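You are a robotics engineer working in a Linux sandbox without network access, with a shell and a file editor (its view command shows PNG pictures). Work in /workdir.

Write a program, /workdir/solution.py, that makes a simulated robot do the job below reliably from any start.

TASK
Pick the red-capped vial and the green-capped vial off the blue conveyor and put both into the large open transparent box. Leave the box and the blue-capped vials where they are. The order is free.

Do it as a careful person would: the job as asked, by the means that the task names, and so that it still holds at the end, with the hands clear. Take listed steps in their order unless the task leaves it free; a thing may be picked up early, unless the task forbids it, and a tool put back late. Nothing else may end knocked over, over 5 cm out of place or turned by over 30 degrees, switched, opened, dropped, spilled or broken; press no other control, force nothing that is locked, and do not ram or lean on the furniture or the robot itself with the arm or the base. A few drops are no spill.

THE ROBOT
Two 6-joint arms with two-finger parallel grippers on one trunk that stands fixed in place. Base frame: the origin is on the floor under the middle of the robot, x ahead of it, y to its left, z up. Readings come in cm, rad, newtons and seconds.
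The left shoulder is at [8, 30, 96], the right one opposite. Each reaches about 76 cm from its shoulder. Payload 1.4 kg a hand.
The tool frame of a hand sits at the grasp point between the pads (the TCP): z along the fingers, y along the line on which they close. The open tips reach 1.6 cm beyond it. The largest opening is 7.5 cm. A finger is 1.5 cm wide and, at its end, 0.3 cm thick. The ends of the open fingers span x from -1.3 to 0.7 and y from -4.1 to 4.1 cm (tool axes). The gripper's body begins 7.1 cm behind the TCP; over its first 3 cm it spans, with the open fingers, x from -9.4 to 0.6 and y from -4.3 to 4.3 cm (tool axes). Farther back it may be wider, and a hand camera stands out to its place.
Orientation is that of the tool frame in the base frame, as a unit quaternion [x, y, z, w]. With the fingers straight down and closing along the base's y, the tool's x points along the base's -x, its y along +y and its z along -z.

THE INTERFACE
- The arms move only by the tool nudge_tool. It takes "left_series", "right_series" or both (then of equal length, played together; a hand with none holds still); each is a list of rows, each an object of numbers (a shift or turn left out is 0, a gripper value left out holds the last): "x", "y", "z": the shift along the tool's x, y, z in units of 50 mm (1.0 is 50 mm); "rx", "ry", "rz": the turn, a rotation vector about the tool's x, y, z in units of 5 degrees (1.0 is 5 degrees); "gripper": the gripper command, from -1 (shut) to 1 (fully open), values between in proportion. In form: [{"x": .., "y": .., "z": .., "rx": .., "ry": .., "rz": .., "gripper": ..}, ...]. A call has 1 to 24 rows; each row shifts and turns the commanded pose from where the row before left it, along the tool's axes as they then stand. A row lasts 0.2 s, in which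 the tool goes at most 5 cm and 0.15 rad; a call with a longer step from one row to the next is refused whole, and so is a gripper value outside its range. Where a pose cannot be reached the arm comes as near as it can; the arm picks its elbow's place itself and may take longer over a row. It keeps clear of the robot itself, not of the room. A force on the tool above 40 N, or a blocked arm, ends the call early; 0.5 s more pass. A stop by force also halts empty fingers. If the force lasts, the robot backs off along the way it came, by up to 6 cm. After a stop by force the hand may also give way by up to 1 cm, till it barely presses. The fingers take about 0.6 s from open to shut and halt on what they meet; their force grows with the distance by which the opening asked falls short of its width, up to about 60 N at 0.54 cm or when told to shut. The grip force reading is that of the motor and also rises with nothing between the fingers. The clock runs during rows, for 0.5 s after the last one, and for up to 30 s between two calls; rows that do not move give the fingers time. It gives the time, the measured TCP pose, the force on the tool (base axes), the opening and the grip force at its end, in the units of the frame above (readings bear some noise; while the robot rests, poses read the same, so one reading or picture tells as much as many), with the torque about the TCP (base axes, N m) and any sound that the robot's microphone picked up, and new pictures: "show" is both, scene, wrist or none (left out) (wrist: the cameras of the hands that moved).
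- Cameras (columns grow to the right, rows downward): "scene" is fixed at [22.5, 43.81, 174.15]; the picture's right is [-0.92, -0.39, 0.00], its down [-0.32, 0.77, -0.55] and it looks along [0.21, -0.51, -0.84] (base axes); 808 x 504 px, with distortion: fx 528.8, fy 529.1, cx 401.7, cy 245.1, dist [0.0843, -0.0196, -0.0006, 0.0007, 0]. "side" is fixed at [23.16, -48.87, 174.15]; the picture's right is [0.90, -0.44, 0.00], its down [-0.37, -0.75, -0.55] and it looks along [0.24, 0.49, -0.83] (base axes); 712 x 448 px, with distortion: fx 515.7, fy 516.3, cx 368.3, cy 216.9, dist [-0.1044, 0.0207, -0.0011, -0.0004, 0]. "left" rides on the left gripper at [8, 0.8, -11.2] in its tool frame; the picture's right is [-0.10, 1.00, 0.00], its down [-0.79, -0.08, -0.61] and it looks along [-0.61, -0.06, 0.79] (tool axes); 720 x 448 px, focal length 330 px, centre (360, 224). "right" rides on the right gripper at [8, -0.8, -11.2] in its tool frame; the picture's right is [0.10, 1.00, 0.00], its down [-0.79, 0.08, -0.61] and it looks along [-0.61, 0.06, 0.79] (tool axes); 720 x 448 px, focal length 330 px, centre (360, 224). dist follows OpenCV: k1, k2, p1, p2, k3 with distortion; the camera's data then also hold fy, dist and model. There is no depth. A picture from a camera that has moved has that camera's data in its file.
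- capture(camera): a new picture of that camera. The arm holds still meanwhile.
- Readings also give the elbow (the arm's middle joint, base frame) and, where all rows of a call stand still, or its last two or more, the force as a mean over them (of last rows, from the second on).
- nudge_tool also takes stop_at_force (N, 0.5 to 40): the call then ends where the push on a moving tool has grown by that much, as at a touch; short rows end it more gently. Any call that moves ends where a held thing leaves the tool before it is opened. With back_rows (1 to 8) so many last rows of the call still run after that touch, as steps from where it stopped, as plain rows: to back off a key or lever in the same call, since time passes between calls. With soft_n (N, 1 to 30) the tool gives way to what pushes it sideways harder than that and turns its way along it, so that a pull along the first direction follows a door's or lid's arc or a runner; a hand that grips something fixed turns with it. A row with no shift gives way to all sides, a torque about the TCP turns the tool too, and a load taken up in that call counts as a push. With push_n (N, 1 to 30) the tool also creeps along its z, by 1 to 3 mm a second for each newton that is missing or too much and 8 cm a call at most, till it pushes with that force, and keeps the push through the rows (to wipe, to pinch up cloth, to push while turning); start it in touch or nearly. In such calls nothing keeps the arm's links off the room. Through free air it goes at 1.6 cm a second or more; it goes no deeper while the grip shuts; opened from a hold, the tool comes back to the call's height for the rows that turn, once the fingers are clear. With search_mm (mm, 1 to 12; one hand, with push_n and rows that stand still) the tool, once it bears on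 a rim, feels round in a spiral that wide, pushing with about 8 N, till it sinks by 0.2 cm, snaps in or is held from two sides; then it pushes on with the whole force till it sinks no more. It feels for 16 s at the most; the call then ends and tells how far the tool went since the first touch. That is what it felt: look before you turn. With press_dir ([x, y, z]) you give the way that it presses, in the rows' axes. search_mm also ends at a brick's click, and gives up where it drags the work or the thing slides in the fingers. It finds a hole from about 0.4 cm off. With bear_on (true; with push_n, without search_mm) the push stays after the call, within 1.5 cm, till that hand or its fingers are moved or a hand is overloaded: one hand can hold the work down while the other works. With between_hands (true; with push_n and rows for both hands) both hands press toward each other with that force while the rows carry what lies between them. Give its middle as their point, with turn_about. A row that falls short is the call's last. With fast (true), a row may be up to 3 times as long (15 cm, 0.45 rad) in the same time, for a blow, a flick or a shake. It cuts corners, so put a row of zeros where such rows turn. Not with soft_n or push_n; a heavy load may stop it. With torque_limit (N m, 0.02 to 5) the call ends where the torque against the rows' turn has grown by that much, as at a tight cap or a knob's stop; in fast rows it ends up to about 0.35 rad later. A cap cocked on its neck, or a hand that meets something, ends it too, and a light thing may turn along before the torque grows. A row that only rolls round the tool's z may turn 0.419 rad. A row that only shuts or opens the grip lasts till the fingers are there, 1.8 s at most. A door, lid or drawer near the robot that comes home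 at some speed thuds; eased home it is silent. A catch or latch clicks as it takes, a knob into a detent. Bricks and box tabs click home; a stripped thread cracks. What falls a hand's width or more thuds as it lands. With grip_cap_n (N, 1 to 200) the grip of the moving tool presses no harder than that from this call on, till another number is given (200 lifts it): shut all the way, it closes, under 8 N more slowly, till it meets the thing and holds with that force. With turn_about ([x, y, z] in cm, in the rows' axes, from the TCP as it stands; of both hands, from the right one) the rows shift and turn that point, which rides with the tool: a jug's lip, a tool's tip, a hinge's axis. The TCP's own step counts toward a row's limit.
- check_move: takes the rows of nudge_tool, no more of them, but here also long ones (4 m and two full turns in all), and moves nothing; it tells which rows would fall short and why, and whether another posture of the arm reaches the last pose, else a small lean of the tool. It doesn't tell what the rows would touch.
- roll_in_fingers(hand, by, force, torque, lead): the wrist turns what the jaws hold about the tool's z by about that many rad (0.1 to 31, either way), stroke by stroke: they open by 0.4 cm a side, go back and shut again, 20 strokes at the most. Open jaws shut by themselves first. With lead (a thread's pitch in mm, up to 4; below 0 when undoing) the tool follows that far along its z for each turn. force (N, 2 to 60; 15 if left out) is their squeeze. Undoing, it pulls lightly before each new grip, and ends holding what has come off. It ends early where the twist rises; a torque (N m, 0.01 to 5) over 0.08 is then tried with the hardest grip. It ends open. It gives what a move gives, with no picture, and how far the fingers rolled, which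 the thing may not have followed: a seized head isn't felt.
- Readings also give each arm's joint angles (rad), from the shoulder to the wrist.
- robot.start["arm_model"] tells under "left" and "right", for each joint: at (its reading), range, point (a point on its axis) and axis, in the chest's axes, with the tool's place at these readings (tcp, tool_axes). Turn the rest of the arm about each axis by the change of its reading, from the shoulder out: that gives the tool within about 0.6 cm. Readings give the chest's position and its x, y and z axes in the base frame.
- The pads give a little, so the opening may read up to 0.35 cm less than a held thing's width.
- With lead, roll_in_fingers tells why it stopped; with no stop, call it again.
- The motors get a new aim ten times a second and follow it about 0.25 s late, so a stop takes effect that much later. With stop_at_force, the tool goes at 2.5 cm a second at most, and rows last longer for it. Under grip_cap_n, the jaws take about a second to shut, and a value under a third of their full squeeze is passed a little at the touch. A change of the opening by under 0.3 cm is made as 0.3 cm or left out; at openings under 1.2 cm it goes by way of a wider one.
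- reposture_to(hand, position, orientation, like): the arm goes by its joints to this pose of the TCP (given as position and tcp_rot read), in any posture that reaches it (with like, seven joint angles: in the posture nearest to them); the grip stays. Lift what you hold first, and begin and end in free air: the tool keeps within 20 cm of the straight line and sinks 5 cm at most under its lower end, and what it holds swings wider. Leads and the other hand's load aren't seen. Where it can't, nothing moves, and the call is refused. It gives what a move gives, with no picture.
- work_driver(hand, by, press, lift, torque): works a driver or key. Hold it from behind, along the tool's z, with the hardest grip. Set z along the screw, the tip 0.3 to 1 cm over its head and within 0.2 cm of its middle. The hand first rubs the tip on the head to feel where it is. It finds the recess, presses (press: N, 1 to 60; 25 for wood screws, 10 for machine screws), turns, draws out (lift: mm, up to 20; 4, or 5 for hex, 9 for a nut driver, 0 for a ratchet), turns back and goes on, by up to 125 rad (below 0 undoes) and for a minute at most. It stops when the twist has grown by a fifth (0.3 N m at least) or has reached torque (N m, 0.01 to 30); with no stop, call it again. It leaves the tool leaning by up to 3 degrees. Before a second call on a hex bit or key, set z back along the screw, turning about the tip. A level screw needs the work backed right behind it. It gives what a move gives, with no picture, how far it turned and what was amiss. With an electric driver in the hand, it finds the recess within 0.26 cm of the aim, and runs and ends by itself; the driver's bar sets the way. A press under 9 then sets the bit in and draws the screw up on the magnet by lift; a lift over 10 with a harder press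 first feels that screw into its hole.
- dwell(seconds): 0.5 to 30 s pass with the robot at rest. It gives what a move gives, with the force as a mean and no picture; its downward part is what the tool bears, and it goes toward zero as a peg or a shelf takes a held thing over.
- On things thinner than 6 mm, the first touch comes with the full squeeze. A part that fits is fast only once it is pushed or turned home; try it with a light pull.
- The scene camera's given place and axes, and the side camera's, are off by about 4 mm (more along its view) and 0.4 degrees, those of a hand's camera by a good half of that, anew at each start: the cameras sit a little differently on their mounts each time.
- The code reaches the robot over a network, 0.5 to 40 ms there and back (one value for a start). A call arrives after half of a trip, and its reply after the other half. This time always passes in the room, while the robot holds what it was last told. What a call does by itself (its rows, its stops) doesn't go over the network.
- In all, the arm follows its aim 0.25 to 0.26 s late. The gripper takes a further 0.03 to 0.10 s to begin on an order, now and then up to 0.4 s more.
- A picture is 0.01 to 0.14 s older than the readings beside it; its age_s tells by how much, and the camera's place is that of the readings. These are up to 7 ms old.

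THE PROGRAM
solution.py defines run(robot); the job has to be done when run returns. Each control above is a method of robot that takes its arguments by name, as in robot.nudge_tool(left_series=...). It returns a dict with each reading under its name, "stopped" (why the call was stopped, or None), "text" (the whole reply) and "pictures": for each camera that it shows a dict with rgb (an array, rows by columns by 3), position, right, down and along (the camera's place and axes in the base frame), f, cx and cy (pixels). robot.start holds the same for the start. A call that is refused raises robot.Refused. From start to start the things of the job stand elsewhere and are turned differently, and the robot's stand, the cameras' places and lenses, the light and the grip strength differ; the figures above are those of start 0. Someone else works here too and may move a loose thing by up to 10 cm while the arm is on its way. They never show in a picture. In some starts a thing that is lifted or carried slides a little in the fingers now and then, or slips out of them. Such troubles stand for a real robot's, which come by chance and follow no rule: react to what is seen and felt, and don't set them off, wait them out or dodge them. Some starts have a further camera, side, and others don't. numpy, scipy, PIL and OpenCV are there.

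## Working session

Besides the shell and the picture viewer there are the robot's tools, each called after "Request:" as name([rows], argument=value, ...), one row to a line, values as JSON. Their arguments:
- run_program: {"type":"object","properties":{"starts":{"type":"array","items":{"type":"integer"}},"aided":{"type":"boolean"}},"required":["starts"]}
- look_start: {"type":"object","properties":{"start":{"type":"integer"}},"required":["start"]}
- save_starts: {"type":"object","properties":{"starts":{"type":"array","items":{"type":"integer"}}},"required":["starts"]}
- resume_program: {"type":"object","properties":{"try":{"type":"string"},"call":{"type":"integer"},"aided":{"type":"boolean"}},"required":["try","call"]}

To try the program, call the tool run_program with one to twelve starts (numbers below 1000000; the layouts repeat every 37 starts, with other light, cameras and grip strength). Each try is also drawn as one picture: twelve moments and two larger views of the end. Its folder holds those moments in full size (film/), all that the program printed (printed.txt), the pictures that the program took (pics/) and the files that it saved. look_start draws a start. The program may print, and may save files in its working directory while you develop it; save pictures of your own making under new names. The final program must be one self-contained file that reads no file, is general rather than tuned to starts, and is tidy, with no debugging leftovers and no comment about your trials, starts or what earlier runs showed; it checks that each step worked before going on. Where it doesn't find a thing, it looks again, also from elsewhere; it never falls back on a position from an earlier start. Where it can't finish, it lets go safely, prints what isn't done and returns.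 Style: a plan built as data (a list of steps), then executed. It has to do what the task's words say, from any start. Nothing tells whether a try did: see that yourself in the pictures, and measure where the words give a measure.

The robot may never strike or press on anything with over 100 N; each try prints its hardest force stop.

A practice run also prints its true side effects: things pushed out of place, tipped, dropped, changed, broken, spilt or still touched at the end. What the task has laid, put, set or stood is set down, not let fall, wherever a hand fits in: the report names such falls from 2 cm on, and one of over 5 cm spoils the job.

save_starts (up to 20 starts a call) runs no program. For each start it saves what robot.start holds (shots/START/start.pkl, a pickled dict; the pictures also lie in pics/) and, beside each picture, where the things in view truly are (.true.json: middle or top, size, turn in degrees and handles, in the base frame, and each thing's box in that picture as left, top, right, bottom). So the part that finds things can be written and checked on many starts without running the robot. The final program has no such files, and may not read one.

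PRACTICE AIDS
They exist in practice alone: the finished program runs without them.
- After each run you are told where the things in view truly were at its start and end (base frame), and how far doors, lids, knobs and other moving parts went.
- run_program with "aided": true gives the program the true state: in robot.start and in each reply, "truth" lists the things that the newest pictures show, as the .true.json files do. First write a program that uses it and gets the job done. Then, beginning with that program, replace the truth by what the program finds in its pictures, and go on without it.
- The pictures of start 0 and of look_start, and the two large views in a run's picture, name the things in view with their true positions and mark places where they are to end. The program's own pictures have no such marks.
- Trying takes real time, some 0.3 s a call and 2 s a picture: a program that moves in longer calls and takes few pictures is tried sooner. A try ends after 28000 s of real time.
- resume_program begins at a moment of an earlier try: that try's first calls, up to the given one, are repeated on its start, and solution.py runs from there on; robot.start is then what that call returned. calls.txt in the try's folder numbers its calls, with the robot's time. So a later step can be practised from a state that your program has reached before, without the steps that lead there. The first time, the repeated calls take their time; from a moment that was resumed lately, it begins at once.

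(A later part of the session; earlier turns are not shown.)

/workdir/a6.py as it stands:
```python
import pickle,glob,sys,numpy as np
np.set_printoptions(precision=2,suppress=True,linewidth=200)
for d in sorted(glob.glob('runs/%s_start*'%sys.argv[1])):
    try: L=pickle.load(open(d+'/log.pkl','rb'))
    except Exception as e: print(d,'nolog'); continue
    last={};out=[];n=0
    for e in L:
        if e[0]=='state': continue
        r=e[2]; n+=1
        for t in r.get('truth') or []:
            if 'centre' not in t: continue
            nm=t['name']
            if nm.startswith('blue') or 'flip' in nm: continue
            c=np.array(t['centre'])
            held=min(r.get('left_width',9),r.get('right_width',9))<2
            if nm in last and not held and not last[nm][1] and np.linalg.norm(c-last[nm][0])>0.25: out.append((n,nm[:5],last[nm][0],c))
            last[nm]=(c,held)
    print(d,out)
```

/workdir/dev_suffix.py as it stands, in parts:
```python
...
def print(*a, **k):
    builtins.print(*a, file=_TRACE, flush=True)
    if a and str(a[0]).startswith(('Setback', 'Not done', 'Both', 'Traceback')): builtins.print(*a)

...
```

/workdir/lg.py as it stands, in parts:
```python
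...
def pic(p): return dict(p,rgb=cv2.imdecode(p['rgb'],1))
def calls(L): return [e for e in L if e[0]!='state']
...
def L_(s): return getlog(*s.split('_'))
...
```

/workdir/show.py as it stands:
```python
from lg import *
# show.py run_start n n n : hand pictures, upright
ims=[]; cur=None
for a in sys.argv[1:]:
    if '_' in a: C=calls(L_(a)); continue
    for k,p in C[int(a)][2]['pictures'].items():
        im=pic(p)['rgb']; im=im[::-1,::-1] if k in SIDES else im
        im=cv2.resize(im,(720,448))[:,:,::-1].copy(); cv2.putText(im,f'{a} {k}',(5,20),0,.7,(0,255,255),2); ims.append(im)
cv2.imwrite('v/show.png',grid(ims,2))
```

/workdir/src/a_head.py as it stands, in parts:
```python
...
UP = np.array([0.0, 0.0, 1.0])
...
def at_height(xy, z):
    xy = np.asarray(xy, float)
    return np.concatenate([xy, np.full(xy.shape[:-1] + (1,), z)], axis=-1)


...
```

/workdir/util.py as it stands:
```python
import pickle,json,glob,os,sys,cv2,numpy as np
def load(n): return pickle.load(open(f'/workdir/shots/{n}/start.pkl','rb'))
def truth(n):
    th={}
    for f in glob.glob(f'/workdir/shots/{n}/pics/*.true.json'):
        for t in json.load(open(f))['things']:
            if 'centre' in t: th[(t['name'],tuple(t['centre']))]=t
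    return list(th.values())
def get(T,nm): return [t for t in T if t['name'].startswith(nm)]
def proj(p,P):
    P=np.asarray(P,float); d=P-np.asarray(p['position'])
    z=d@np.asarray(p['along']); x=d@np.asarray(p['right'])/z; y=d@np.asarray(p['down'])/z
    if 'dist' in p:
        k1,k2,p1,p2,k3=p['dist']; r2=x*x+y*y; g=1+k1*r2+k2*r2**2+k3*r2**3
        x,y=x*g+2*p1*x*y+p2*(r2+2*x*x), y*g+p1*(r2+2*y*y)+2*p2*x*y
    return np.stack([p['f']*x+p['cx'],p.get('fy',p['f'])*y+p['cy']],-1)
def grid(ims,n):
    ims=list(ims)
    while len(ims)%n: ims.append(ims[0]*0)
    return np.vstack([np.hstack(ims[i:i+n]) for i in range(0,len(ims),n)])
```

Request:
run_program(starts=[28,1012,2013,30014,40018,500024,77,126], aided=true)

```text
start 28: the program ran to its end; ended at 203 s after 147 calls; force stops 0; side effects: none; picture: runs/009_start28/film.png
truly, at the start (base frame, cm): red-capped vial middle [57.3, 11.3, 91.4], turned -81.0 degrees; transparent box top [60.8, -6.4, 89.8], turned -38.0 degrees; green-capped vial middle [68.6, -16.3, 91.2], turned 45.0 degrees; blue-capped vial middle [60.2, 15.3, 91.4], turned -10.0 degrees; blue-capped vial middle [64.3, 18.1, 91.4], turned -109.0 degrees; blue-capped vial middle [64.0, 13.5, 91.4], turned 130.0 degrees; blue-capped vial middle [67.1, 16.2, 91.4], turned -13.0 degrees; transparent box middle [60.8, -6.4, 92.3], turned -38.0 degrees; flip-off cap middle [68.6, -16.3, 93.1], turned 45.0 degrees; blue-capped vial middle [65.3, 10.2, 91.4], turned 64.0 degrees; blue-capped vial middle [69.8, 14.4, 91.4], turned 179.0 degrees; blue-capped vial middle [68.2, 8.0, 91.4], turned -64.0 degrees; blue-capped vial middle [71.2, 11.3, 91.4], turned -147.0 degrees; box of nitrile gloves middle [57.3,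 -64.3, 89.3], turned 45.0 degrees; blue-capped vial middle [67.3, 2.3, 91.4], turned -149.0 degrees; blue-capped vial middle [71.6, 5.6, 91.4], turned 78.0 degrees
truly, at the end (base frame, cm): red-capped vial middle [61.4, -6.7, 91.8], turned -94.0 degrees; transparent box top [60.8, -6.4, 89.8], turned -38.0 degrees; green-capped vial middle [65.1, -7.0, 91.6], turned 38.0 degrees; blue-capped vial middle [60.2, 15.3, 91.4], turned -10.0 degrees; blue-capped vial middle [64.3, 18.1, 91.4], turned -109.0 degrees; blue-capped vial middle [64.0, 13.5, 91.4], turned 130.0 degrees; blue-capped vial middle [67.1, 16.2, 91.4], turned -13.0 degrees; transparent box middle [60.8, -6.4, 92.3], turned -38.0 degrees; blue-capped vial middle [65.3, 10.2, 91.4], turned 64.0 degrees; blue-capped vial middle [69.8, 14.4, 91.4], turned 179.0 degrees; flip-off cap middle [65.1, -7.0, 93.5], turned 38.0 degrees; blue-capped vial middle [68.2, 8.0, 91.4], turned -64.0 degrees; blue-capped vial middle [71.2, 11.3, 91.4], turned -147.0 degrees; box of nitrile gloves middle [57.3, -64.3, 89.3], turned 45.0 degrees; blue-capped vial middle [67.3, 2.3, 91.4], turned -149.0 degrees; blue-capped vial middle [71.6, 5.6, 91.4], turned 78.0 degrees
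Both vials are in the box.

start 1012: the program ran to its end; ended at 174 s after 123 calls; force stops 0; side effects: none; picture: runs/009_start1012/film.png
truly, at the start (base frame, cm): red-capped vial middle [46.6, 1.9, 91.4], turned -160.0 degrees; transparent box top [59.8, -5.3, 89.8], turned 135.0 degrees; green-capped vial middle [68.6, -16.3, 91.2], turned 45.0 degrees; blue-capped vial middle [60.2, 15.3, 91.4], turned -10.0 degrees; blue-capped vial middle [64.3, 18.1, 91.4], turned -109.0 degrees; blue-capped vial middle [64.0, 13.5, 91.4], turned 130.0 degrees; blue-capped vial middle [67.1, 16.2, 91.4], turned -13.0 degrees; transparent box middle [59.8, -5.3, 92.3], turned 135.0 degrees; blue-capped vial middle [65.3, 10.2, 91.4], turned 64.0 degrees; flip-off cap middle [68.6, -16.3, 93.1], turned 45.0 degrees; blue-capped vial middle [69.8, 14.4, 91.4], turned 179.0 degrees; blue-capped vial middle [68.2, 8.0, 91.4], turned -64.0 degrees; blue-capped vial middle [71.2, 11.3, 91.4], turned -147.0 degrees; box of nitrile gloves middle [57.3, -64.3, 89.3], turned 45.0 degrees; blue-capped vial middle [67.3, 2.3, 91.4], turned -149.0 degrees; blue-capped vial middle [71.6, 5.6, 91.4], turned 78.0 degrees
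truly, at the end (base frame, cm): red-capped vial middle [58.1, -4.1, 91.8], turned 173.0 degrees; transparent box top [59.8, -5.3, 89.8], turned 135.0 degrees; green-capped vial middle [61.6, -4.6, 91.6], turned 60.0 degrees; blue-capped vial middle [60.2, 15.3, 91.4], turned -10.0 degrees; blue-capped vial middle [64.3, 18.1, 91.4], turned -109.0 degrees; blue-capped vial middle [64.0, 13.5, 91.4], turned 130.0 degrees; blue-capped vial middle [67.1, 16.2, 91.4], turned -13.0 degrees; blue-capped vial middle [65.3, 10.2, 91.4], turned 64.0 degrees; blue-capped vial middle [69.8, 14.4, 91.4], turned 179.0 degrees; transparent box middle [59.8, -5.3, 92.3], turned 135.0 degrees; flip-off cap middle [61.6, -4.6, 93.5], turned 60.0 degrees; blue-capped vial middle [68.2, 8.0, 91.4], turned -64.0 degrees; blue-capped vial middle [71.2, 11.3, 91.4], turned -147.0 degrees; box of nitrile gloves middle [57.3, -64.3, 89.3], turned 45.0 degrees; blue-capped vial middle [67.3, 2.3, 91.4], turned -149.0 degrees; blue-capped vial middle [71.6, 5.6, 91.4], turned 78.0 degrees
Both vials are in the box.

start 2013: the program ran to its end; ended at 238 s after 169 calls; force stops 0; side effects: none; picture: runs/009_start2013/film.png
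truly, at the start (base frame, cm): red-capped vial middle [65.2, 9.3, 91.4], turned 133.0 degrees; transparent box top [65.8, -2.8, 89.8], turned -47.0 degrees; green-capped vial middle [72.1, -12.7, 91.2], turned 45.0 degrees; blue-capped vial middle [63.7, 18.8, 91.4], turned -10.0 degrees; blue-capped vial middle [67.9, 21.7, 91.4], turned -109.0 degrees; blue-capped vial middle [67.5, 17.1, 91.4], turned 130.0 degrees; blue-capped vial middle [70.7, 19.8, 91.4], turned -13.0 degrees; blue-capped vial middle [68.8, 13.8, 91.4], turned 64.0 degrees; blue-capped vial middle [73.4, 17.9, 91.4], turned 179.0 degrees; blue-capped vial middle [71.8, 11.6, 91.4], turned -64.0 degrees; flip-off cap middle [72.1, -12.7, 93.1], turned 45.0 degrees; box of nitrile gloves middle [60.8, -60.8, 89.3], turned 45.0 degrees; transparent box middle [65.8, -2.8, 92.3], turned -47.0 degrees; blue-capped vial middle [74.8, 14.8, 91.4], turned -147.0 degrees; blue-capped vial middle [70.9, 5.9, 91.4], turned -149.0 degrees; blue-capped vial middle [75.2, 9.1, 91.4], turned 78.0 degrees
truly, at the end (base frame, cm): red-capped vial middle [66.8, -2.6, 91.8], turned 176.0 degrees; transparent box top [65.8, -2.7, 89.8], turned -47.0 degrees; green-capped vial middle [62.9, 0.1, 91.6], turned 14.0 degrees; blue-capped vial middle [63.7, 18.8, 91.4], turned -10.0 degrees; blue-capped vial middle [67.9, 21.7, 91.4], turned -109.0 degrees; blue-capped vial middle [67.5, 17.1, 91.4], turned 130.0 degrees; blue-capped vial middle [70.7, 19.8, 91.4], turned -13.0 degrees; blue-capped vial middle [68.8, 13.8, 91.4], turned 64.0 degrees; blue-capped vial middle [73.4, 17.9, 91.4], turned 179.0 degrees; flip-off cap middle [62.9, 0.1, 93.5], turned 14.0 degrees; blue-capped vial middle [71.8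, 11.6, 91.4], turned -64.0 degrees; transparent box middle [65.8, -2.7, 92.3], turned -47.0 degrees; box of nitrile gloves middle [60.8, -60.8, 89.3], turned 45.0 degrees; blue-capped vial middle [74.8, 14.8, 91.4], turned -147.0 degrees; blue-capped vial middle [70.9, 5.9, 91.4], turned -149.0 degrees; blue-capped vial middle [75.2, 9.1, 91.4], turned 78.0 degrees
Setback: the fingers did not close on the green vial.
Both vials are in the box.

start 30014: the program ran to its end; ended at 190 s after 133 calls; force stops 0; side effects: none; picture: runs/009_start30014/film.png
truly, at the start (base frame, cm): red-capped vial middle [59.6, 10.5, 91.4], turned 27.0 degrees; transparent box top [58.5, -4.4, 89.8], turned -46.0 degrees; green-capped vial middle [68.6, -16.3, 91.2], turned 45.0 degrees; blue-capped vial middle [60.2, 15.3, 91.4], turned -10.0 degrees; blue-capped vial middle [64.3, 18.1, 91.4], turned -109.0 degrees; blue-capped vial middle [64.0, 13.5, 91.4], turned 130.0 degrees; blue-capped vial middle [67.1, 16.2, 91.4], turned -13.0 degrees; transparent box middle [58.5, -4.4, 92.3], turned -46.0 degrees; flip-off cap middle [68.6, -16.3, 93.1], turned 45.0 degrees; blue-capped vial middle [65.3, 10.2, 91.4], turned 64.0 degrees; blue-capped vial middle [69.8, 14.4, 91.4], turned 179.0 degrees; blue-capped vial middle [68.2, 8.0, 91.4], turned -64.0 degrees; blue-capped vial middle [71.2, 11.3, 91.4], turned -147.0 degrees; box of nitrile gloves middle [57.3, -64.3, 89.3], turned 45.0 degrees; blue-capped vial middle [67.3, 2.3, 91.4], turned -149.0 degrees; blue-capped vial middle [71.6, 5.6, 91.4], turned 78.0 degrees
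truly, at the end (base frame, cm): red-capped vial middle [56.1, -3.2, 91.8], turned -18.0 degrees; transparent box top [58.5, -4.4, 89.8], turned -46.0 degrees; green-capped vial middle [59.8, -3.0, 91.6], turned 57.0 degrees; blue-capped vial middle [60.2, 15.3, 91.4], turned -10.0 degrees; blue-capped vial middle [64.3, 18.1, 91.4], turned -109.0 degrees; blue-capped vial middle [64.0, 13.5, 91.4], turned 130.0 degrees; blue-capped vial middle [67.1, 16.2, 91.4], turned -13.0 degrees; transparent box middle [58.5, -4.4, 92.3], turned -46.0 degrees; flip-off cap middle [59.8, -3.0, 93.5], turned 57.0 degrees; blue-capped vial middle [65.3, 10.2, 91.4], turned 64.0 degrees; blue-capped vial middle [69.8, 14.4, 91.4], turned 179.0 degrees; blue-capped vial middle [68.2, 8.0, 91.4], turned -64.0 degrees; blue-capped vial middle [71.2, 11.3, 91.4], turned -147.0 degrees; box of nitrile gloves middle [57.3, -64.3, 89.3], turned 45.0 degrees; blue-capped vial middle [67.3, 2.3, 91.4], turned -149.0 degrees; blue-capped vial middle [71.6, 5.6, 91.4], turned 78.0 degrees
Both vials are in the box.

start 40018: the program ran to its end; ended at 176 s after 125 calls; force stops 0; side effects: none; picture: runs/009_start40018/film.png
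truly, at the start (base frame, cm): red-capped vial middle [56.4, 3.7, 91.4], turned 101.0 degrees; transparent box top [65.0, -11.2, 89.8], turned -38.0 degrees; green-capped vial middle [72.1, -19.8, 91.2], turned 45.0 degrees; blue-capped vial middle [63.7, 11.7, 91.4], turned -10.0 degrees; transparent box middle [65.0, -11.2, 92.3], turned -38.0 degrees; blue-capped vial middle [67.9, 14.6, 91.4], turned -109.0 degrees; flip-off cap middle [72.1, -19.8, 93.1], turned 45.0 degrees; blue-capped vial middle [67.5, 10.0, 91.4], turned 130.0 degrees; blue-capped vial middle [70.7, 12.7, 91.4], turned -13.0 degrees; blue-capped vial middle [68.8, 6.7, 91.4], turned 64.0 degrees; blue-capped vial middle [73.4, 10.8, 91.4], turned 179.0 degrees; blue-capped vial middle [71.8, 4.5, 91.4], turned -64.0 degrees; blue-capped vial middle [74.8, 7.8, 91.4], turned -147.0 degrees; blue-capped vial middle [70.9, -1.2, 91.4], turned -149.0 degrees; box of nitrile gloves middle [60.8, -67.9, 89.3], turned 45.0 degrees; blue-capped vial middle [73.9, -3.1, 91.4], turned -36.0 degrees
truly, at the end (base frame, cm): red-capped vial middle [64.0, -9.1, 91.8], turned 86.0 degrees; transparent box top [64.9, -10.6, 89.8], turned -37.0 degrees; green-capped vial middle [66.7, -12.2, 91.6], turned 104.0 degrees; blue-capped vial middle [63.7, 11.7, 91.4], turned -10.0 degrees; blue-capped vial middle [67.9, 14.6, 91.4], turned -109.0 degrees; flip-off cap middle [66.7, -12.2, 93.5], turned 104.0 degrees; transparent box middle [64.9, -10.6, 92.3], turned -37.0 degrees; blue-capped vial middle [67.5, 10.0, 91.4], turned 130.0 degrees; blue-capped vial middle [70.7, 12.7, 91.4], turned -13.0 degrees; blue-capped vial middle [68.8, 6.7, 91.4], turned 64.0 degrees; blue-capped vial middle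 [73.4, 10.8, 91.4], turned 179.0 degrees; blue-capped vial middle [71.8, 4.5, 91.4], turned -64.0 degrees; blue-capped vial middle [74.8, 7.8, 91.4], turned -147.0 degrees; blue-capped vial middle [70.9, -1.2, 91.4], turned -149.0 degrees; blue-capped vial middle [73.9, -3.1, 91.4], turned -36.0 degrees; box of nitrile gloves middle [60.8, -67.9, 89.3], turned 45.0 degrees
Both vials are in the box.

start 500024: the program ran to its end; ended at 187 s after 131 calls; force stops 0; side effects: none; picture: runs/009_start500024/film.png
truly, at the start (base frame, cm): red-capped vial middle [47.2, 2.6, 91.4], turned -146.0 degrees; transparent box top [56.2, -3.2, 89.8], turned -48.0 degrees; green-capped vial middle [68.6, -16.3, 91.2], turned 45.0 degrees; blue-capped vial middle [60.2, 15.3, 91.4], turned -10.0 degrees; blue-capped vial middle [64.3, 18.1, 91.4], turned -109.0 degrees; blue-capped vial middle [64.0, 13.5, 91.4], turned 130.0 degrees; blue-capped vial middle [67.1, 16.2, 91.4], turned -13.0 degrees; transparent box middle [56.2, -3.2, 92.3], turned -48.0 degrees; flip-off cap middle [68.6, -16.3, 93.1], turned 45.0 degrees; blue-capped vial middle [65.3, 10.2, 91.4], turned 64.0 degrees; blue-capped vial middle [69.8, 14.4, 91.4], turned 179.0 degrees; blue-capped vial middle [68.2, 8.0, 91.4], turned -64.0 degrees; blue-capped vial middle [71.2, 11.3, 91.4], turned -147.0 degrees; box of nitrile gloves middle [57.3, -64.3, 89.3], turned 45.0 degrees; blue-capped vial middle [67.3, 2.3, 91.4], turned -149.0 degrees; blue-capped vial middle [71.6, 5.6, 91.4], turned 78.0 degrees
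truly, at the end (base frame, cm): red-capped vial middle [54.5, -0.9, 91.8], turned -130.0 degrees; transparent box top [56.2, -3.2, 89.8], turned -48.0 degrees; green-capped vial middle [58.6, -2.9, 91.6], turned 74.0 degrees; blue-capped vial middle [60.2, 15.3, 91.4], turned -10.0 degrees; blue-capped vial middle [64.3, 18.1, 91.4], turned -109.0 degrees; blue-capped vial middle [64.0, 13.5, 91.4], turned 130.0 degrees; blue-capped vial middle [67.1, 16.2, 91.4], turned -13.0 degrees; transparent box middle [56.2, -3.2, 92.3], turned -48.0 degrees; blue-capped vial middle [65.3, 10.2, 91.4], turned 64.0 degrees; flip-off cap middle [58.6, -2.9, 93.5], turned 74.0 degrees; blue-capped vial middle [69.8, 14.4, 91.4], turned 179.0 degrees; blue-capped vial middle [68.2, 8.0, 91.4], turned -64.0 degrees; blue-capped vial middle [71.2, 11.3, 91.4], turned -147.0 degrees; blue-capped vial middle [67.3, 2.3, 91.4], turned -149.0 degrees; box of nitrile gloves middle [57.3, -64.3, 89.3], turned 45.0 degrees; blue-capped vial middle [71.6, 5.6, 91.4], turned 78.0 degrees
Both vials are in the box.

start 77: the program ran to its end; ended at 189 s after 134 calls; force stops 0; side effects: none; picture: runs/009_start77/film.png
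truly, at the start (base frame, cm): red-capped vial middle [55.2, 15.8, 91.4], turned 110.0 degrees; transparent box top [59.6, -4.0, 89.8], turned 124.0 degrees; green-capped vial middle [68.6, -16.3, 91.2], turned 45.0 degrees; blue-capped vial middle [60.2, 15.3, 91.4], turned -10.0 degrees; blue-capped vial middle [64.3, 18.1, 91.4], turned -109.0 degrees; blue-capped vial middle [64.0, 13.5, 91.4], turned 130.0 degrees; blue-capped vial middle [67.1, 16.2, 91.4], turned -13.0 degrees; flip-off cap middle [68.6, -16.3, 93.1], turned 45.0 degrees; blue-capped vial middle [65.3, 10.2, 91.4], turned 64.0 degrees; transparent box middle [59.6, -4.0, 92.3], turned 124.0 degrees; blue-capped vial middle [69.8, 14.4, 91.4], turned 179.0 degrees; blue-capped vial middle [68.2, 8.0, 91.4], turned -64.0 degrees; blue-capped vial middle [71.2, 11.3, 91.4], turned -147.0 degrees; box of nitrile gloves middle [57.3, -64.3, 89.3], turned 45.0 degrees; blue-capped vial middle [67.3, 2.3, 91.4], turned -149.0 degrees; blue-capped vial middle [71.6, 5.6, 91.4], turned 78.0 degrees
truly, at the end (base frame, cm): red-capped vial middle [62.6, -6.8, 91.8], turned 81.0 degrees; transparent box top [59.6, -4.0, 89.8], turned 124.0 degrees; green-capped vial middle [60.2, -1.7, 91.6], turned 51.0 degrees; blue-capped vial middle [60.2, 15.3, 91.4], turned -10.0 degrees; blue-capped vial middle [64.3, 18.1, 91.4], turned -109.0 degrees; blue-capped vial middle [64.0, 13.5, 91.4], turned 130.0 degrees; blue-capped vial middle [67.1, 16.2, 91.4], turned -13.0 degrees; blue-capped vial middle [65.3, 10.2, 91.4], turned 64.0 degrees; blue-capped vial middle [69.8, 14.4, 91.4], turned 179.0 degrees; transparent box middle [59.6, -4.0, 92.3], turned 124.0 degrees; flip-off cap middle [60.2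, -1.7, 93.5], turned 51.0 degrees; blue-capped vial middle [68.2, 8.0, 91.4], turned -64.0 degrees; blue-capped vial middle [71.2, 11.3, 91.4], turned -147.0 degrees; blue-capped vial middle [67.3, 2.3, 91.4], turned -149.0 degrees; box of nitrile gloves middle [57.3, -64.3, 89.3], turned 45.0 degrees; blue-capped vial middle [71.6, 5.6, 91.4], turned 78.0 degrees
Both vials are in the box.

start 126: the program ran to its end; ended at 504 s after 360 calls; force stops 0; side effects: none; picture: runs/009_start126/film.png
truly, at the start (base frame, cm): red-capped vial middle [65.2, 9.3, 91.4], turned 133.0 degrees; transparent box top [65.8, -2.8, 89.8], turned -47.0 degrees; green-capped vial middle [72.1, -12.7, 91.2], turned 45.0 degrees; blue-capped vial middle [63.7, 18.8, 91.4], turned -10.0 degrees; blue-capped vial middle [67.9, 21.7, 91.4], turned -109.0 degrees; blue-capped vial middle [67.5, 17.1, 91.4], turned 130.0 degrees; blue-capped vial middle [70.7, 19.8, 91.4], turned -13.0 degrees; blue-capped vial middle [68.8, 13.8, 91.4], turned 64.0 degrees; blue-capped vial middle [73.4, 17.9, 91.4], turned 179.0 degrees; flip-off cap middle [72.1, -12.7, 93.1], turned 45.0 degrees; blue-capped vial middle [71.8, 11.6, 91.4], turned -64.0 degrees; box of nitrile gloves middle [60.8, -60.8, 89.3], turned 45.0 degrees; transparent box middle [65.8, -2.8, 92.3], turned -47.0 degrees; blue-capped vial middle [74.8, 14.8, 91.4], turned -147.0 degrees; blue-capped vial middle [70.9, 5.9, 91.4], turned -149.0 degrees; blue-capped vial middle [75.2, 9.1, 91.4], turned 78.0 degrees
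truly, at the end (base frame, cm): red-capped vial middle [67.1, -6.9, 91.8], turned 175.0 degrees; transparent box top [67.3, -7.3, 89.8], turned -47.0 degrees; green-capped vial middle [73.9, -14.5, 90.3], turned 42.0 degrees; blue-capped vial middle [63.7, 18.8, 91.4], turned -10.0 degrees; blue-capped vial middle [67.9, 21.7, 91.4], turned -109.0 degrees; blue-capped vial middle [67.5, 17.1, 91.4], turned 130.0 degrees; blue-capped vial middle [70.7, 19.8, 91.4], turned -13.0 degrees; blue-capped vial middle [68.8, 13.8, 91.4], turned 64.0 degrees; transparent box middle [67.3, -7.3, 92.3], turned -47.0 degrees; blue-capped vial middle [73.4, 17.9, 91.4], turned 179.0 degrees; blue-capped vial middle [71.8, 11.6, 91.4], turned -64.0 degrees; box of nitrile gloves middle [60.8, -60.8, 89.3], turned 45.0 degrees; flip-off cap middle [75.1, -15.9, 90.2], turned 42.0 degrees; blue-capped vial middle [74.8, 14.8, 91.4], turned -147.0 degrees; blue-capped vial middle [70.9, 5.9, 91.4], turned -149.0 degrees; blue-capped vial middle [75.2, 9.1, 91.4], turned 78.0 degrees
Setback: the fingers did not close on the green vial.
Setback: the green vial is not where it was.
Setback: the green vial is not where it was.
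Setback: the green vial is not where it was.
Setback: the fingers did not close on the green vial.
Setback: the green vial is not where it was.
Setback: the green vial is not where it was.
Setback: the fingers did not close on the green vial.
Not done: the green vial is not seen in the box.
```

```bash
cd /workdir && python a6.py 009; for s in 2013 126; do echo == $s; awk '/APPROACH.*green/{p=1} p' runs/009_start$s/trace.txt | grep -v "vial red" | cut -c1-190 | head -42; done
```

```text
runs/009_start1012 []
runs/009_start126 [(127, 'red-c', array([66.2, -2.2, 91.8]), array([66. , -2.4, 91.8])), (127, 'trans', array([65.9, -2.9, 92.3]), array([65.7, -3.1, 92.3])), (135, 'red-c', array([66. , -2.4, 91.8]), array([65.7, -2.7, 91.8])), (135, 'trans', array([65.7, -3.1, 92.3]), array([65.3, -3.4, 92.3])), (175, 'red-c', array([65.4, -2.9, 91.8]), array([65.2, -3.1, 91.8])), (226, 'red-c', array([65.3, -3.2, 91.8]), array([65.8, -3.6, 91.8])), (226, 'green', array([ 71.1, -11.5,  90.3]), array([ 71.4, -12. ,  90.3])), (226, 'trans', array([65. , -3.9, 92.3]), array([65.5, -4.3, 92.3])), (227, 'red-c', array([65.8, -3.6, 91.8]), array([66.1, -3.8, 91.8])), (227, 'green', array([ 71.4, -12. ,  90.3]), array([ 71.6, -12.2,  90.3])), (227, 'trans', array([65.5, -4.3, 92.3]), array([65.8, -4.4, 92.3])), (235, 'red-c', array([66.1, -3.8, 91.9]), array([66.3, -4. , 91.8])), (235, 'green', array([ 71.6, -12.2,  90.3]), array([ 71.8, -12.5,  90.3])), (235, 'trans', array([65.7, -4.5, 92.3]), array([65.9, -4.7, 92.3])), (236, 'red-c', array([66.3, -4. , 91.8]), array([66.5, -4.2, 91.8])), (236, 'trans', array([65.9, -4.7, 92.3]), array([66.1, -4.9, 92.3])), (242, 'red-c', array([66.8, -4.1, 91.8]), array([67.6, -3.4, 92. ])), (242, 'green', array([ 72.1, -12.8,  90.3]), array([ 72.2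, -12.3,  90.3])), (242, 'trans', array([66.5, -4.8, 92.3]), array([67.3, -3.9, 92.4])), (325, 'red-c', array([67.6, -3.7, 91.8]), array([67.8, -4. , 91.8])), (325, 'green', array([ 72.3, -12.6,  90.3]), array([ 72.5, -12.9,  90.3])), (325, 'trans', array([67.3, -4.3, 92.3]), array([67.5, -4.6, 92.3])), (329, 'red-c', array([67.8, -4.1, 91.8]), array([68.1, -4.3, 91.8])), (329, 'green', array([ 72.5, -12.9,  90.3]), array([ 72.7, -13.2,  90.3])), (329, 'trans', array([67.5, -4.6, 92.3]), array([67.8, -4.8, 92.3])), (342, 'red-c', array([68.2, -4.2, 91.8]), array([67.8, -4.6, 91.8])), (342, 'trans', array([67.9, -4.8, 92.3]), array([67.5, -5.1, 92.3])), (348, 'red-c', array([67.6, -4.9, 91.9]), array([67.3, -4.9, 92.1])), (348, 'trans', array([67.3, -5.5, 92.3]), array([67.1, -5.5, 92.5])), (352, 'red-c', array([67.2, -4.9, 92.1]), array([67.4, -6. , 92.7])), (352, 'green', array([ 72.8, -13.5,  90.3]), array([ 73.4, -14.1,  90.3])), (352, 'trans', array([67. , -5.5, 92.5]), array([67.3, -6.5, 93.1])), (353, 'red-c', array([67.4, -6. , 92.7]), array([67. , -6.1, 92.2])), (353, 'trans', array([67.3, -6.5, 93.1]), array([67. , -6.5, 92.6])), (354, 'red-c', array([67. , -6.1, 92.2]), array([67.1, -6.9, 91.8])), (354, 'green', array([ 73.4, -14.1,  90.3]), array([ 73.9, -14.5,  90.3])), (354, 'trans', array([67. , -6.5, 92.6]), array([67.3, -7.3, 92.3]))]
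runs/009_start2013 [(40, 'red-c', array([66.9, -1.1, 98.7]), array([66.8, -1.1, 98.4]))]
runs/009_start28 []
runs/009_start30014 []
runs/009_start40018 []
runs/009_start500024 []
runs/009_start77 []
== 2013
APPROACH #67 right green
   look #75 r at [ 53.32  -7.49 100.6 ] n=17 shift [-0.96  0.01 -0.22] twist [-0.53  0.91  1.9 ] sd [0.09 0.08 0.08] w 7.50 F [-1.8, -1.3, -0.6] 1.1s
   box True [65.15 -2.4 ] 133.7 scores [1.0, 0.48, 0.83] d [-0.65  0.4 ] 0.7 2.4s
   vial green [ 71.57 -12.33  92.94]  seen 1/3 true [72.1, -12.7, 91.2] tilt 0 d [-0.53  0.37]
   look #80 r at [ 70.71 -11.55 101.01] n=13 shift [-1.02  0.4  -0.55] twist [-0.41  1.05  1.22] sd [0.14 0.07 0.07] w 3.81 F [-8.9, -1.6, -1.8] 0.6s
   box True [65.17 -2.32] 134.2 scores [1.0, 0.38, 0.1] d [-0.63  0.48] 1.2 2.2s
   vial green [ 71.55 -12.45  93.  ]  seen 1/3 true [72.1, -12.7, 91.2] tilt 0 d [-0.55  0.25]
  stance [ 71.14 -12.33  93.77] h-7 t56 l20 o3.8 c 7.17
DESCEND #80 right green
   look #84 r at [ 71.27 -12.54  98.14] n=12 shift [-1.06  0.2  -0.57] twist [-0.23  1.18  1.47] sd [0.09 0.05 0.05] w 3.81 F [3.1, 0.8, 0.6] 0.6s
   vial green [ 71.43 -12.31  92.95]  seen 1/1 true [72.1, -12.7, 91.2] tilt 0 d [-0.67  0.39]
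   look #87 r at [ 71.02 -12.25  96.57] n=7 shift [-1.12  0.16 -0.56] twist [-0.05  1.21  1.67] sd [0.09 0.05 0.05] w 3.81 F [5.0, 0.4, 1.1] 0.5s
   vial green [ 71.36 -12.25  92.97]  seen 1/1 true [72.1, -12.7, 91.2] tilt 0 d [-0.74  0.45]
   look #89 r at [ 71.08 -12.01  94.43] n=4 shift [-1.01  0.24 -0.65] twist [-0.02  1.15  1.5 ] sd [0.12 0.07 0.05] w 3.81 F [8.7, 2.4, 0.9] 0.4s
   vial green [ 71.32 -12.39  92.96]  seen 1/1 true [72.1, -12.7, 91.2] tilt 0 d [-0.78  0.31]
   settle #92 ok [-0.25 -0.1  -0.2 ] z [0.71 0.56 0.28 0.2 ]
   look #93 r at [ 71.05 -11.96  93.96] n=4 shift [-1.09  0.39 -0.61] twist [0.15 0.83 1.31] sd [0.09 0.06 0.04] w 3.81 F [7.8, 2.0, 0.0] 0.3s
   vial green [ 71.3  -12.4   92.98]  seen 1/1 true [72.1, -12.7, 91.2] tilt 0 d [-0.8  0.3]
   settle #95 ok [-0.22 -0.08 -0.14] z [0.21 0.07 0.14]
GRIP #95 right green
Setback: the fingers did not close on the green vial.
GET_CLEAR #97
SURVEY #100
   box True [65.2  -2.41] 133.9 scores [1.0, 0.87] d [-0.6   0.39] 0.9 1.6s
   vial green [ 70.34 -12.11  93.02]  seen 1/2 true [70.9, -12.5, 91.2] tilt 0 d [-0.56  0.39]
ORDER [('right', 'green')] 0.8s
APPROACH #102 right green
   look #106 r at [ 54.17  -8.25 101.61] n=16 shift [-0.88 -0.17 -0.26] twist [-0.57  0.78  1.87] sd [0.11 0.1  0.12] w 3.81 F [-6.4, -3.2, -3.2] 0.6s
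   box True [65.19 -2.41] 133.7 scores [1.0, 0.5, 0.84] d [-0.61  0.39] 0.7 2.1s
   vial green [ 70.32 -12.12  92.95]  seen 1/3 true [70.9, -12.5, 91.2] tilt 0 d [-0.58  0.38]
   look #111 r at [ 69.98 -12.1  101.28] n=20 shift [-1.   -0.15 -0.54] twist [-1.3   0.1   2.63] sd [0.05 0.08 0.06] w 2.91 F [-8.4, -1.2, -2.0] 0.6s
   box True [65.13 -2.35] 134.2 scores [0.99, 0.66, 0.47] d [-0.67  0.45] 1.2 2.3s
   vial green [ 70.35 -12.08  93.03]  seen 1/3 true [70.9, -12.5, 91.2] tilt 0 d [-0.55  0.42]
  stance [ 70.06 -12.48  93.72] h61 t60 l-20 o2.9 c 22.48
DESCEND #111 right green
   look #114 r at [ 69.97 -12.76  98.55] n=16 shift [-1.04 -0.35 -0.58] twist [-0.92  0.32  2.6 ] sd [0.05 0.08 0.05] w 2.91 F [0.1, -0.3, 0.4] 0.6s
   vial green [ 70.18 -12.13  92.96]  seen 1/1 true [70.9, -12.5, 91.2] tilt 0 d [-0.72  0.37]
   look #117 r at [ 69.7  -12.48  96.01] n=13 shift [-1.09 -0.36 -0.62] twist [-0.96  0.37  2.61] sd [0.04 0.07 0.05] w 2.91 F [-2.6, -1.1, -1.3] 0.6s
   vial green [ 70.16 -12.18  92.96]  seen 1/1 true [70.9, -12.5, 91.2] tilt 0 d [-0.74  0.32]
   look #120 r at [ 69.92 -12.48  95.13] n=13 shift [-1.08 -0.32 -0.64] twist [-1.14  0.3   2.5 ] sd [0.04 0.07 0.04] w 2.91 F [7.5, 0.9, 1.5] 0.5s
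   vial green [ 70.17 -12.22  92.96]  seen 1/1 true [70.9, -12.5, 91.2] tilt 0 d [-0.73  0.28]
   settle #125 ok [-0.21 -0.02 -0.18] z [0.79 0.59 0.59 0.32 0.18]
== 126
APPROACH #69 right green
   look #77 r at [ 55.4   -7.88 100.61] n=17 shift [-0.08 -0.2  -0.21] twist [0.23 0.83 2.48] sd [0.08 0.08 0.07] w 7.49 F [3.1, 0.5, 0.8] 0.6s
   box True [66.36 -2.4 ] 133.3 scores [0.77, 0.81, 0.84] d [0.56 0.4 ] 0.3 2.3s
   vial green [ 72.62 -12.44  93.03]  seen 1/3 true [72.1, -12.7, 91.2] tilt 0 d [0.52 0.26]
   look #82 r at [ 72.34 -12.63 102.45] n=17 shift [ 0.1  -0.36 -0.77] twist [-0.25  0.61  2.85] sd [0.05 0.08 0.06] w 2.87 F [-8.1, 0.4, -2.2] 0.6s
   box True [66.34 -2.44] 133.5 scores [0.43, 0.84, 0.35] d [0.54 0.36] 0.5 2.1s
   vial green [ 72.59 -12.5   93.  ]  seen 1/3 true [72.1, -12.7, 91.2] tilt 0 d [0.49 0.2 ]
  stance [ 72.29 -12.74  93.56] h45 t60 l-10 o2.9 c 6.68
DESCEND #82 right green
   look #86 r at [ 72.46 -13.11  98.33] n=10 shift [ 0.07 -0.81 -0.74] twist [-0.22  0.67  2.72] sd [0.06 0.09 0.05] w 2.87 F [2.1, -1.0, 0.7] 0.5s
   vial green [ 72.56 -12.52  93.01]  seen 1/1 true [72.1, -12.7, 91.2] tilt 0 d [0.46 0.18]
   look #88 r at [ 72.12 -12.65  95.77] n=9 shift [ 0.06 -0.75 -0.77] twist [-0.27  0.73  2.78] sd [0.06 0.07 0.04] w 2.87 F [-1.6, -1.1, -2.9] 0.5s
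   vial green [ 72.55 -12.52  93.01]  seen 1/1 true [72.1, -12.7, 91.2] tilt 0 d [0.45 0.18]
   look #90 r at [ 72.16 -12.62  95.4 ] n=7 shift [ 0.06 -0.66 -0.79] twist [-0.26  0.69  2.84] sd [0.04 0.08 0.03] w 2.87 F [8.5, 2.1, 1.0] 0.5s
   vial green [ 72.56 -12.55  93.  ]  seen 1/1 true [72.1, -12.7, 91.2] tilt 0 d [0.46 0.15]
   settle #93 ok [-0.02  0.01 -0.18] z [1.39 0.83 0.18]
   look #94 r at [ 72.24 -12.93  93.79] n=9 shift [ 0.01 -0.78 -0.78] twist [-0.61  0.5   2.66] sd [0.06 0.07 0.04] w 2.87 F [3.1, 1.6, -0.6] 0.7s
   vial green [ 72.52 -12.51  93.04]  seen 1/1 true [72.1, -12.7, 91.2] tilt 0 d [0.42 0.19]
   settle #95 ok [ 0.02  0.12 -0.18] z [0.18 0.18]
GRIP #95 right green
Setback: the fingers did not close on the green vial.
GET_CLEAR #97
SURVEY #99
   box True [66.37 -2.38] 133.2 scores [0.76, 0.82] d [0.57 0.32] 0.2 1.7s
   vial green [ 72.37 -12.81  90.34] [ 0.51 -0.86  0.  ] seen 1/2 true [71.0, -11.4, 90.3] tilt 91 d [ 0.53 -0.  ]
ORDER [('right', 'green')] 0.5s
APPROACH #101 right green
   look #106 r at [ 55.62  -7.01 101.52] n=18 shift [ 0.19 -0.19 -0.46] twist [0.07 0.62 2.48] sd [0.12 0.09 0.09] w 2.90 F [-5.7, -3.5, -3.7] 0.7s
   box True [66.37 -2.39] 133.2 scores [0.77, 0.81, 0.93] d [0.57 0.31] 0.2 2.3s
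   vial green [ 72.39 -12.88  90.37] [ 0.51 -0.86  0.  ] seen 1/3 true [71.0, -11.4, 90.3] tilt 91 d [ 0.55 -0.07]
   look #111 r at [ 70.44 -11.08  99.86] n=15 shift [ 0.07 -0.04 -0.7 ] twist [0.03 0.76 2.27] sd [0.06 0.08 0.06] w 5.98 F [-8.2, -1.6, -1.9] 0.7s
   box True [66.35 -2.41] 133.5 scores [0.51, 0.84, 0.35] d [0.55 0.29] 0.5 2.1s
   vial green [ 72.38 -12.81  90.34] [ 0.51 -0.86  0.  ] seen 1/3 true [71.0, -11.4, 90.3] tilt 91 d [0.54 0.  ]
  stance [ 70.65 -11.63  91.17] h23 t52 l-0 o6.0 c 29.02
DESCEND #111 right green
   look #113 r at [ 70.76 -11.6   95.33] n=3 shift [ 0.1   0.02 -0.68] twist [0.16 0.9  1.99] sd [0.06 0.11 0.08] w 5.98 F [4.9, 1.8, 0.3] 0.3s
   vial green [ 72.57 -12.66  90.47] [ 0.51 -0.86  0.  ] seen 1/1 true [71.0, -11.4, 90.3] tilt 91 d [0.73 0.14]
   look #117 r at [ 70.81 -11.44  93.87] n=4 shift [ 0.14  0.09 -0.71] twist [0.11 0.86 2.45] sd [0.07 0.11 0.07] w 5.98 F [2.2, 1.0, -0.1] 0.3s
   vial green [ 72.61 -12.41  90.42] [ 0.51 -0.86  0.  ] seen 1/1 true [71.0, -11.4, 90.3] tilt 91 d [0.77 0.4 ]
   look #120 r at [ 71.1  -11.24  92.7 ] n=4 shift [ 0.17  0.07 -0.69] twist [0.21 0.88 2.56] sd [0.08 0.1  0.07] w 5.98 F [7.3, 1.6, 2.4] 0.3s
   vial green [ 72.7  -12.32  90.46] [ 0.51 -0.86  0.  ] seen 1/1 true [71.0, -11.5, 90.3] tilt 91 d [0.86 0.59]
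   settle #130 LEFT [-0.49 -0.13 -0.67] z [1.5  1.26 1.19 1.02 1.03 0.83 0.82 0.71 0.62 0.67]
```

```bash
cd /workdir && python show.py 9_2013 80 89 93 9_126 82 90 94 && python - <<'E'
from lg import *
for r,ns in (('9_2013',range(92,99)),('9_126',range(92,99))):
    C=calls(L_(r))
    for n in ns:
        rep=C[n][2]; t=[t for t in rep.get('truth') or [] if t['name'].startswith('green')]
        print(r,n,rep.get('right_position'),rep.get('right_width'),rep.get('right_gripper_force'),rep.get('right_force'),t and (t[0]['centre'],t[0]['tilt']))
E
```

```text
9_2013 92 [72.14, -12.34, 94.57] 3.81 0.2 [8.6, 2.2, 0.9] ([72.1, -12.7, 91.2], 0)
9_2013 93 [72.14, -12.35, 94.57] 3.81 0.0 [7.8, 2.0, 0.0] ([72.1, -12.7, 91.2], 0)
9_2013 94 [72.14, -12.43, 94.43] 3.81 0.1 [-0.5, -0.2, -1.4] ([72.1, -12.7, 91.2], 0)
9_2013 95 [72.18, -12.53, 94.5] 3.81 0.0 [1.6, 0.8, -0.4] ([72.1, -12.7, 91.2], 0)
9_2013 96 [72.21, -12.57, 94.75] 0.0 4.2 [-3.3, 0.4, -2.6] ([71.7, -12.5, 91.3], 11)
9_2013 97 [72.41, -12.54, 95.02] 3.81 0.0 [2.8, 1.7, -0.8] ([70.9, -12.5, 91.2], 0)
9_2013 98 [72.3, -12.83, 100.96] 3.81 0.0 [1.4, 0.4, -4.2] ([70.9, -12.5, 91.2], 0)
9_126 92 [72.26, -12.13, 95.19] 2.87 0.1 [-6.5, -1.5, -0.5] ([72.1, -12.7, 91.2], 0)
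9_126 93 [72.23, -12.13, 94.54] 2.87 0.1 [-3.5, -0.9, -1.4] ([72.1, -12.7, 91.2], 0)
9_126 94 [72.23, -12.15, 94.57] 2.87 0.0 [3.1, 1.6, -0.6] ([72.1, -12.7, 91.2], 0)
9_126 95 [72.23, -12.08, 94.57] 2.87 0.1 [4.6, 0.8, 0.6] ([72.1, -12.7, 91.2], 0)
9_126 96 [72.28, -12.03, 94.62] 0.0 0.0 [7.4, 1.6, 1.2] ([71.0, -11.4, 90.3], 91)
9_126 97 [72.19, -12.03, 94.25] 2.9 0.1 [7.9, 0.7, -0.1] ([71.0, -11.4, 90.3], 91)
9_126 98 [72.04, -11.66, 103.79] 2.9 0.0 [2.9, 1.5, 0.5] ([71.0, -11.4, 90.3], 91)
```

View /workdir/v/show.png

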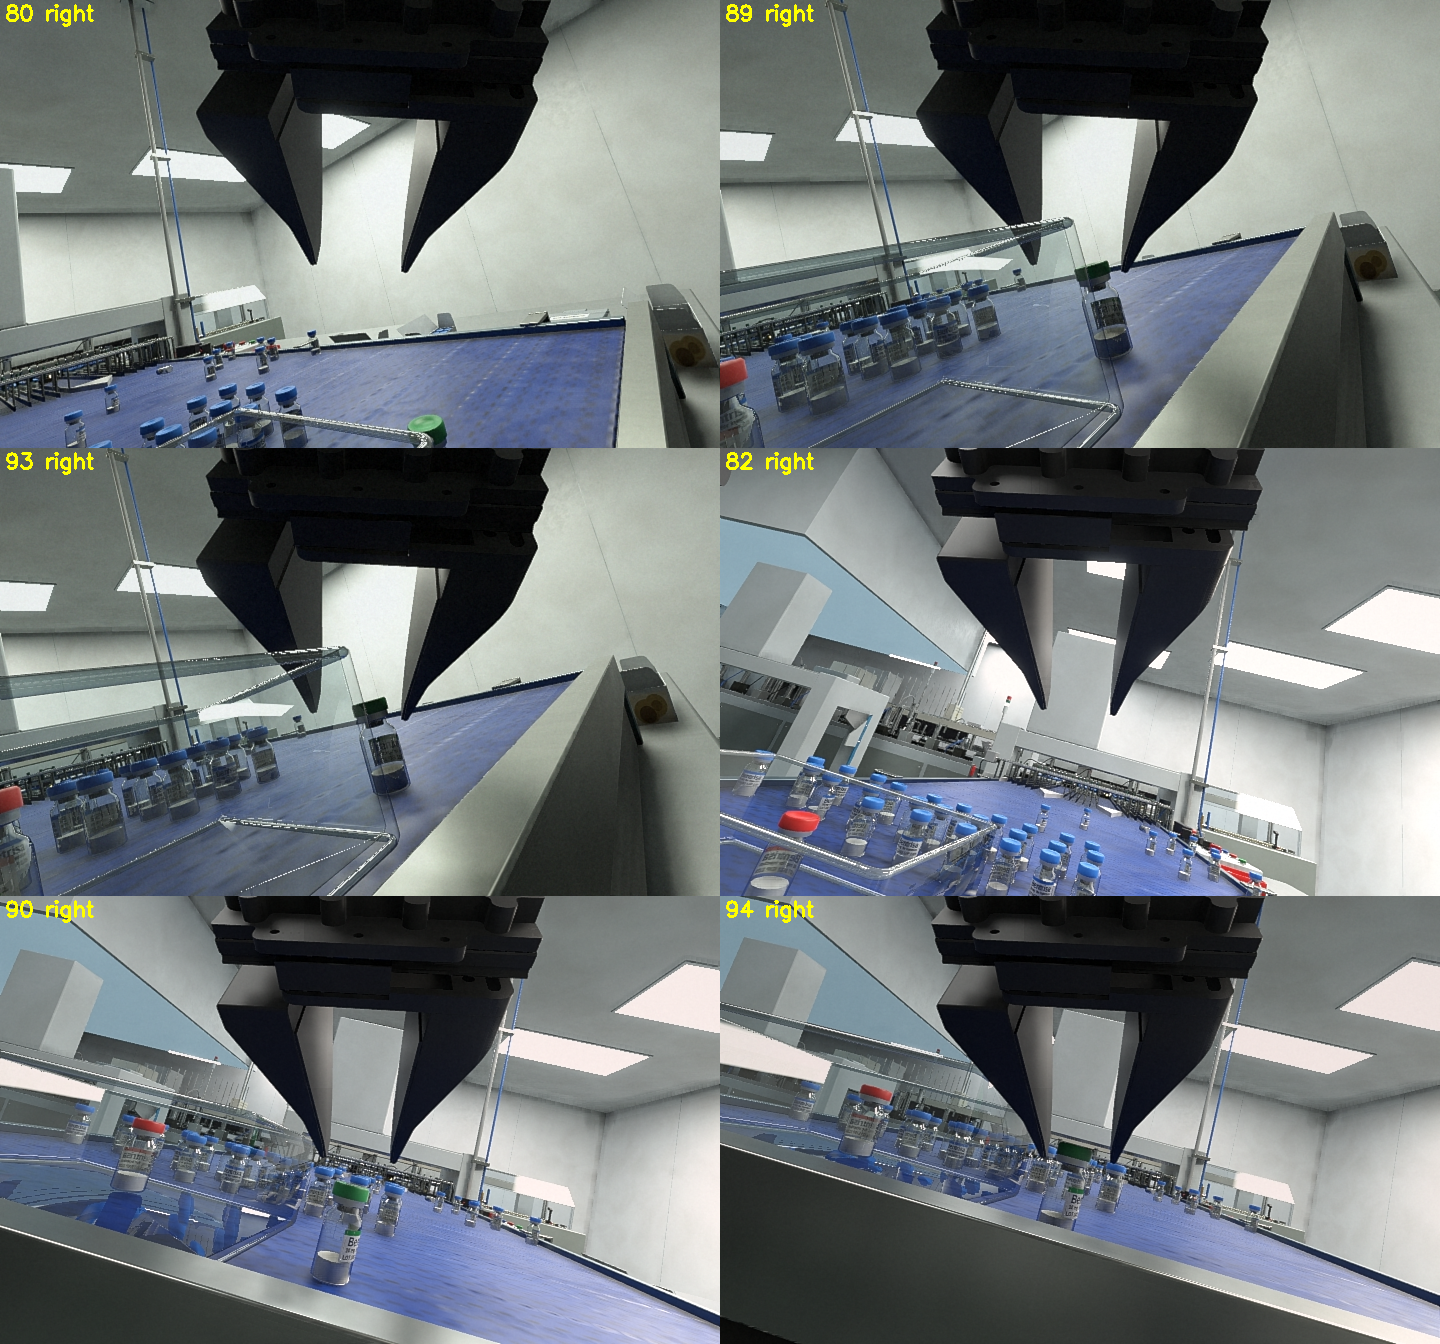

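```bash
cd /workdir && cat > a9.py <<'E'
from lg import *
rows=[]
for d in sorted(glob.glob('runs/%s_start*'%sys.argv[1])):
    L=pickle.load(open(d+'/log.pkl','rb')); n=-1; st={}
    for k,e in enumerate(L):
        if e[0]=='state': st[e[2]['side']]=e[2]; continue
        n+=1
        if 'grip_cap_n' in e[1]:
            side='left' if 'left_series' in e[1] else 'right'; s=st[side]; prev=[x for x in L[:k] if x[0]!='state' and side+'_position' in x[2]][-1][2]
            p=np.array(prev[side+'_position'])+s['shift']; R=Rotation.from_quat(prev[side+'_tcp_rot']).as_matrix()@s['twist']
            if not s['vials']: continue
            c,(cap,ax)=min(s['vials'].items(),key=lambda kv:np.linalg.norm(kv[1][0]-p))
            if ax[2]<0.7: continue
            zs=np.arange(89.5,94,0.02); q=(at_height(np.tile(cap[:2],(len(zs),1)),0)+np.outer(zs,UP)-p)@R
            inside=(q[:,0]<0.7)&(q[:,2]<1.55)&(q[:,0]>-1.3)
            eu=Rotation.from_matrix(R).as_euler('ZXY',degrees=True); lo=zs[inside].min() if inside.any() else 99
            rows.append((lo,d[5:],c,(180-eu[2])%360,eu[1],q[inside][0,2] if inside.any() else 9,e[2][side+'_width'],e[2][side+'_gripper_force']))
for r in sorted(rows): print('%.2f %-16s %-5s t%2.0f l%3.0f z%.2f w %.2f F %.0f'%r)
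E
python a9.py '00[6789]' | awk 'NR<6 || NR%5==0 || NR>48'; python - <<'E'
from lg import *
ims=[]
for r,n,box in (('9_126',90,(300,260,400,400)),('9_126',90,(90,200,190,340)),('9_2013',93,(330,230,430,370))):
    im=pic(calls(L_(r))[n][2]['pictures']['right'])['rgb'][::-1,::-1,::-1]
    ims.append(cv2.resize(im[box[1]:box[3],box[0]:box[2]],None,fx=4,fy=4,interpolation=cv2.INTER_CUBIC))
cv2.imwrite('v/show.png',np.hstack(ims))
E
```

```text
91.10 007_start11      green t51 l  0 z1.29 w 1.47 F 16
91.16 007_start10      red   t43 l  1 z1.34 w 1.46 F 15
91.24 006_start5       red   t28 l -0 z1.54 w 1.46 F 11
91.24 006_start6       red   t36 l  0 z1.54 w 1.46 F 15
91.24 008_start28      green t52 l  0 z1.11 w 1.43 F 16
91.30 007_start11      red   t48 l -0 z1.28 w 1.47 F 16
91.36 008_start17      red   t32 l -0 z1.54 w 1.35 F 12
91.42 007_start9       red   t36 l -0 z1.48 w 1.48 F 14
91.48 009_start28      red   t52 l -0 z0.99 w 1.43 F 16
91.54 009_start30014   green t52 l  0 z0.96 w 1.41 F 14
91.62 006_start3       green t48 l -0 z0.88 w 1.45 F 10
91.64 009_start1012    red   t41 l -0 z1.13 w 1.44 F 13
91.70 007_start15      red   t57 l 12 z1.00 w 1.43 F 14
91.74 009_start77      red   t52 l -0 z0.94 w 1.45 F 14
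91.78 008_start32      green t56 l-10 z0.93 w 1.44 F 15
91.80 008_start28      red   t44 l  0 z1.18 w 1.43 F 14
91.86 008_start21      red   t48 l  0 z0.96 w 1.46 F 14
91.86 009_start1012    green t51 l 10 z1.15 w 1.46 F 14
91.88 007_start1       green t56 l-10 z1.00 w 1.43 F 10
91.92 009_start2013    red   t56 l 10 z1.11 w 1.41 F 13
91.96 008_start16      green t56 l-10 z1.01 w 1.42 F 15
91.98 008_start36      green t56 l-10 z0.82 w 1.44 F 13
92.28 008_start21      green t51 l 20 z1.14 w 1.39 F 12
92.46 007_start15      green t60 l-10 z0.88 w 1.41 F 13
92.60 009_start40018   green t48 l 20 z0.90 w 1.43 F 14
92.72 009_start126     green t60 l-10 z0.91 w 0.00 F 0
92.74 009_start2013    green t56 l 20 z0.77 w 0.00 F 4
92.76 009_start2013    green t60 l-21 z0.67 w 1.44 F 13
```

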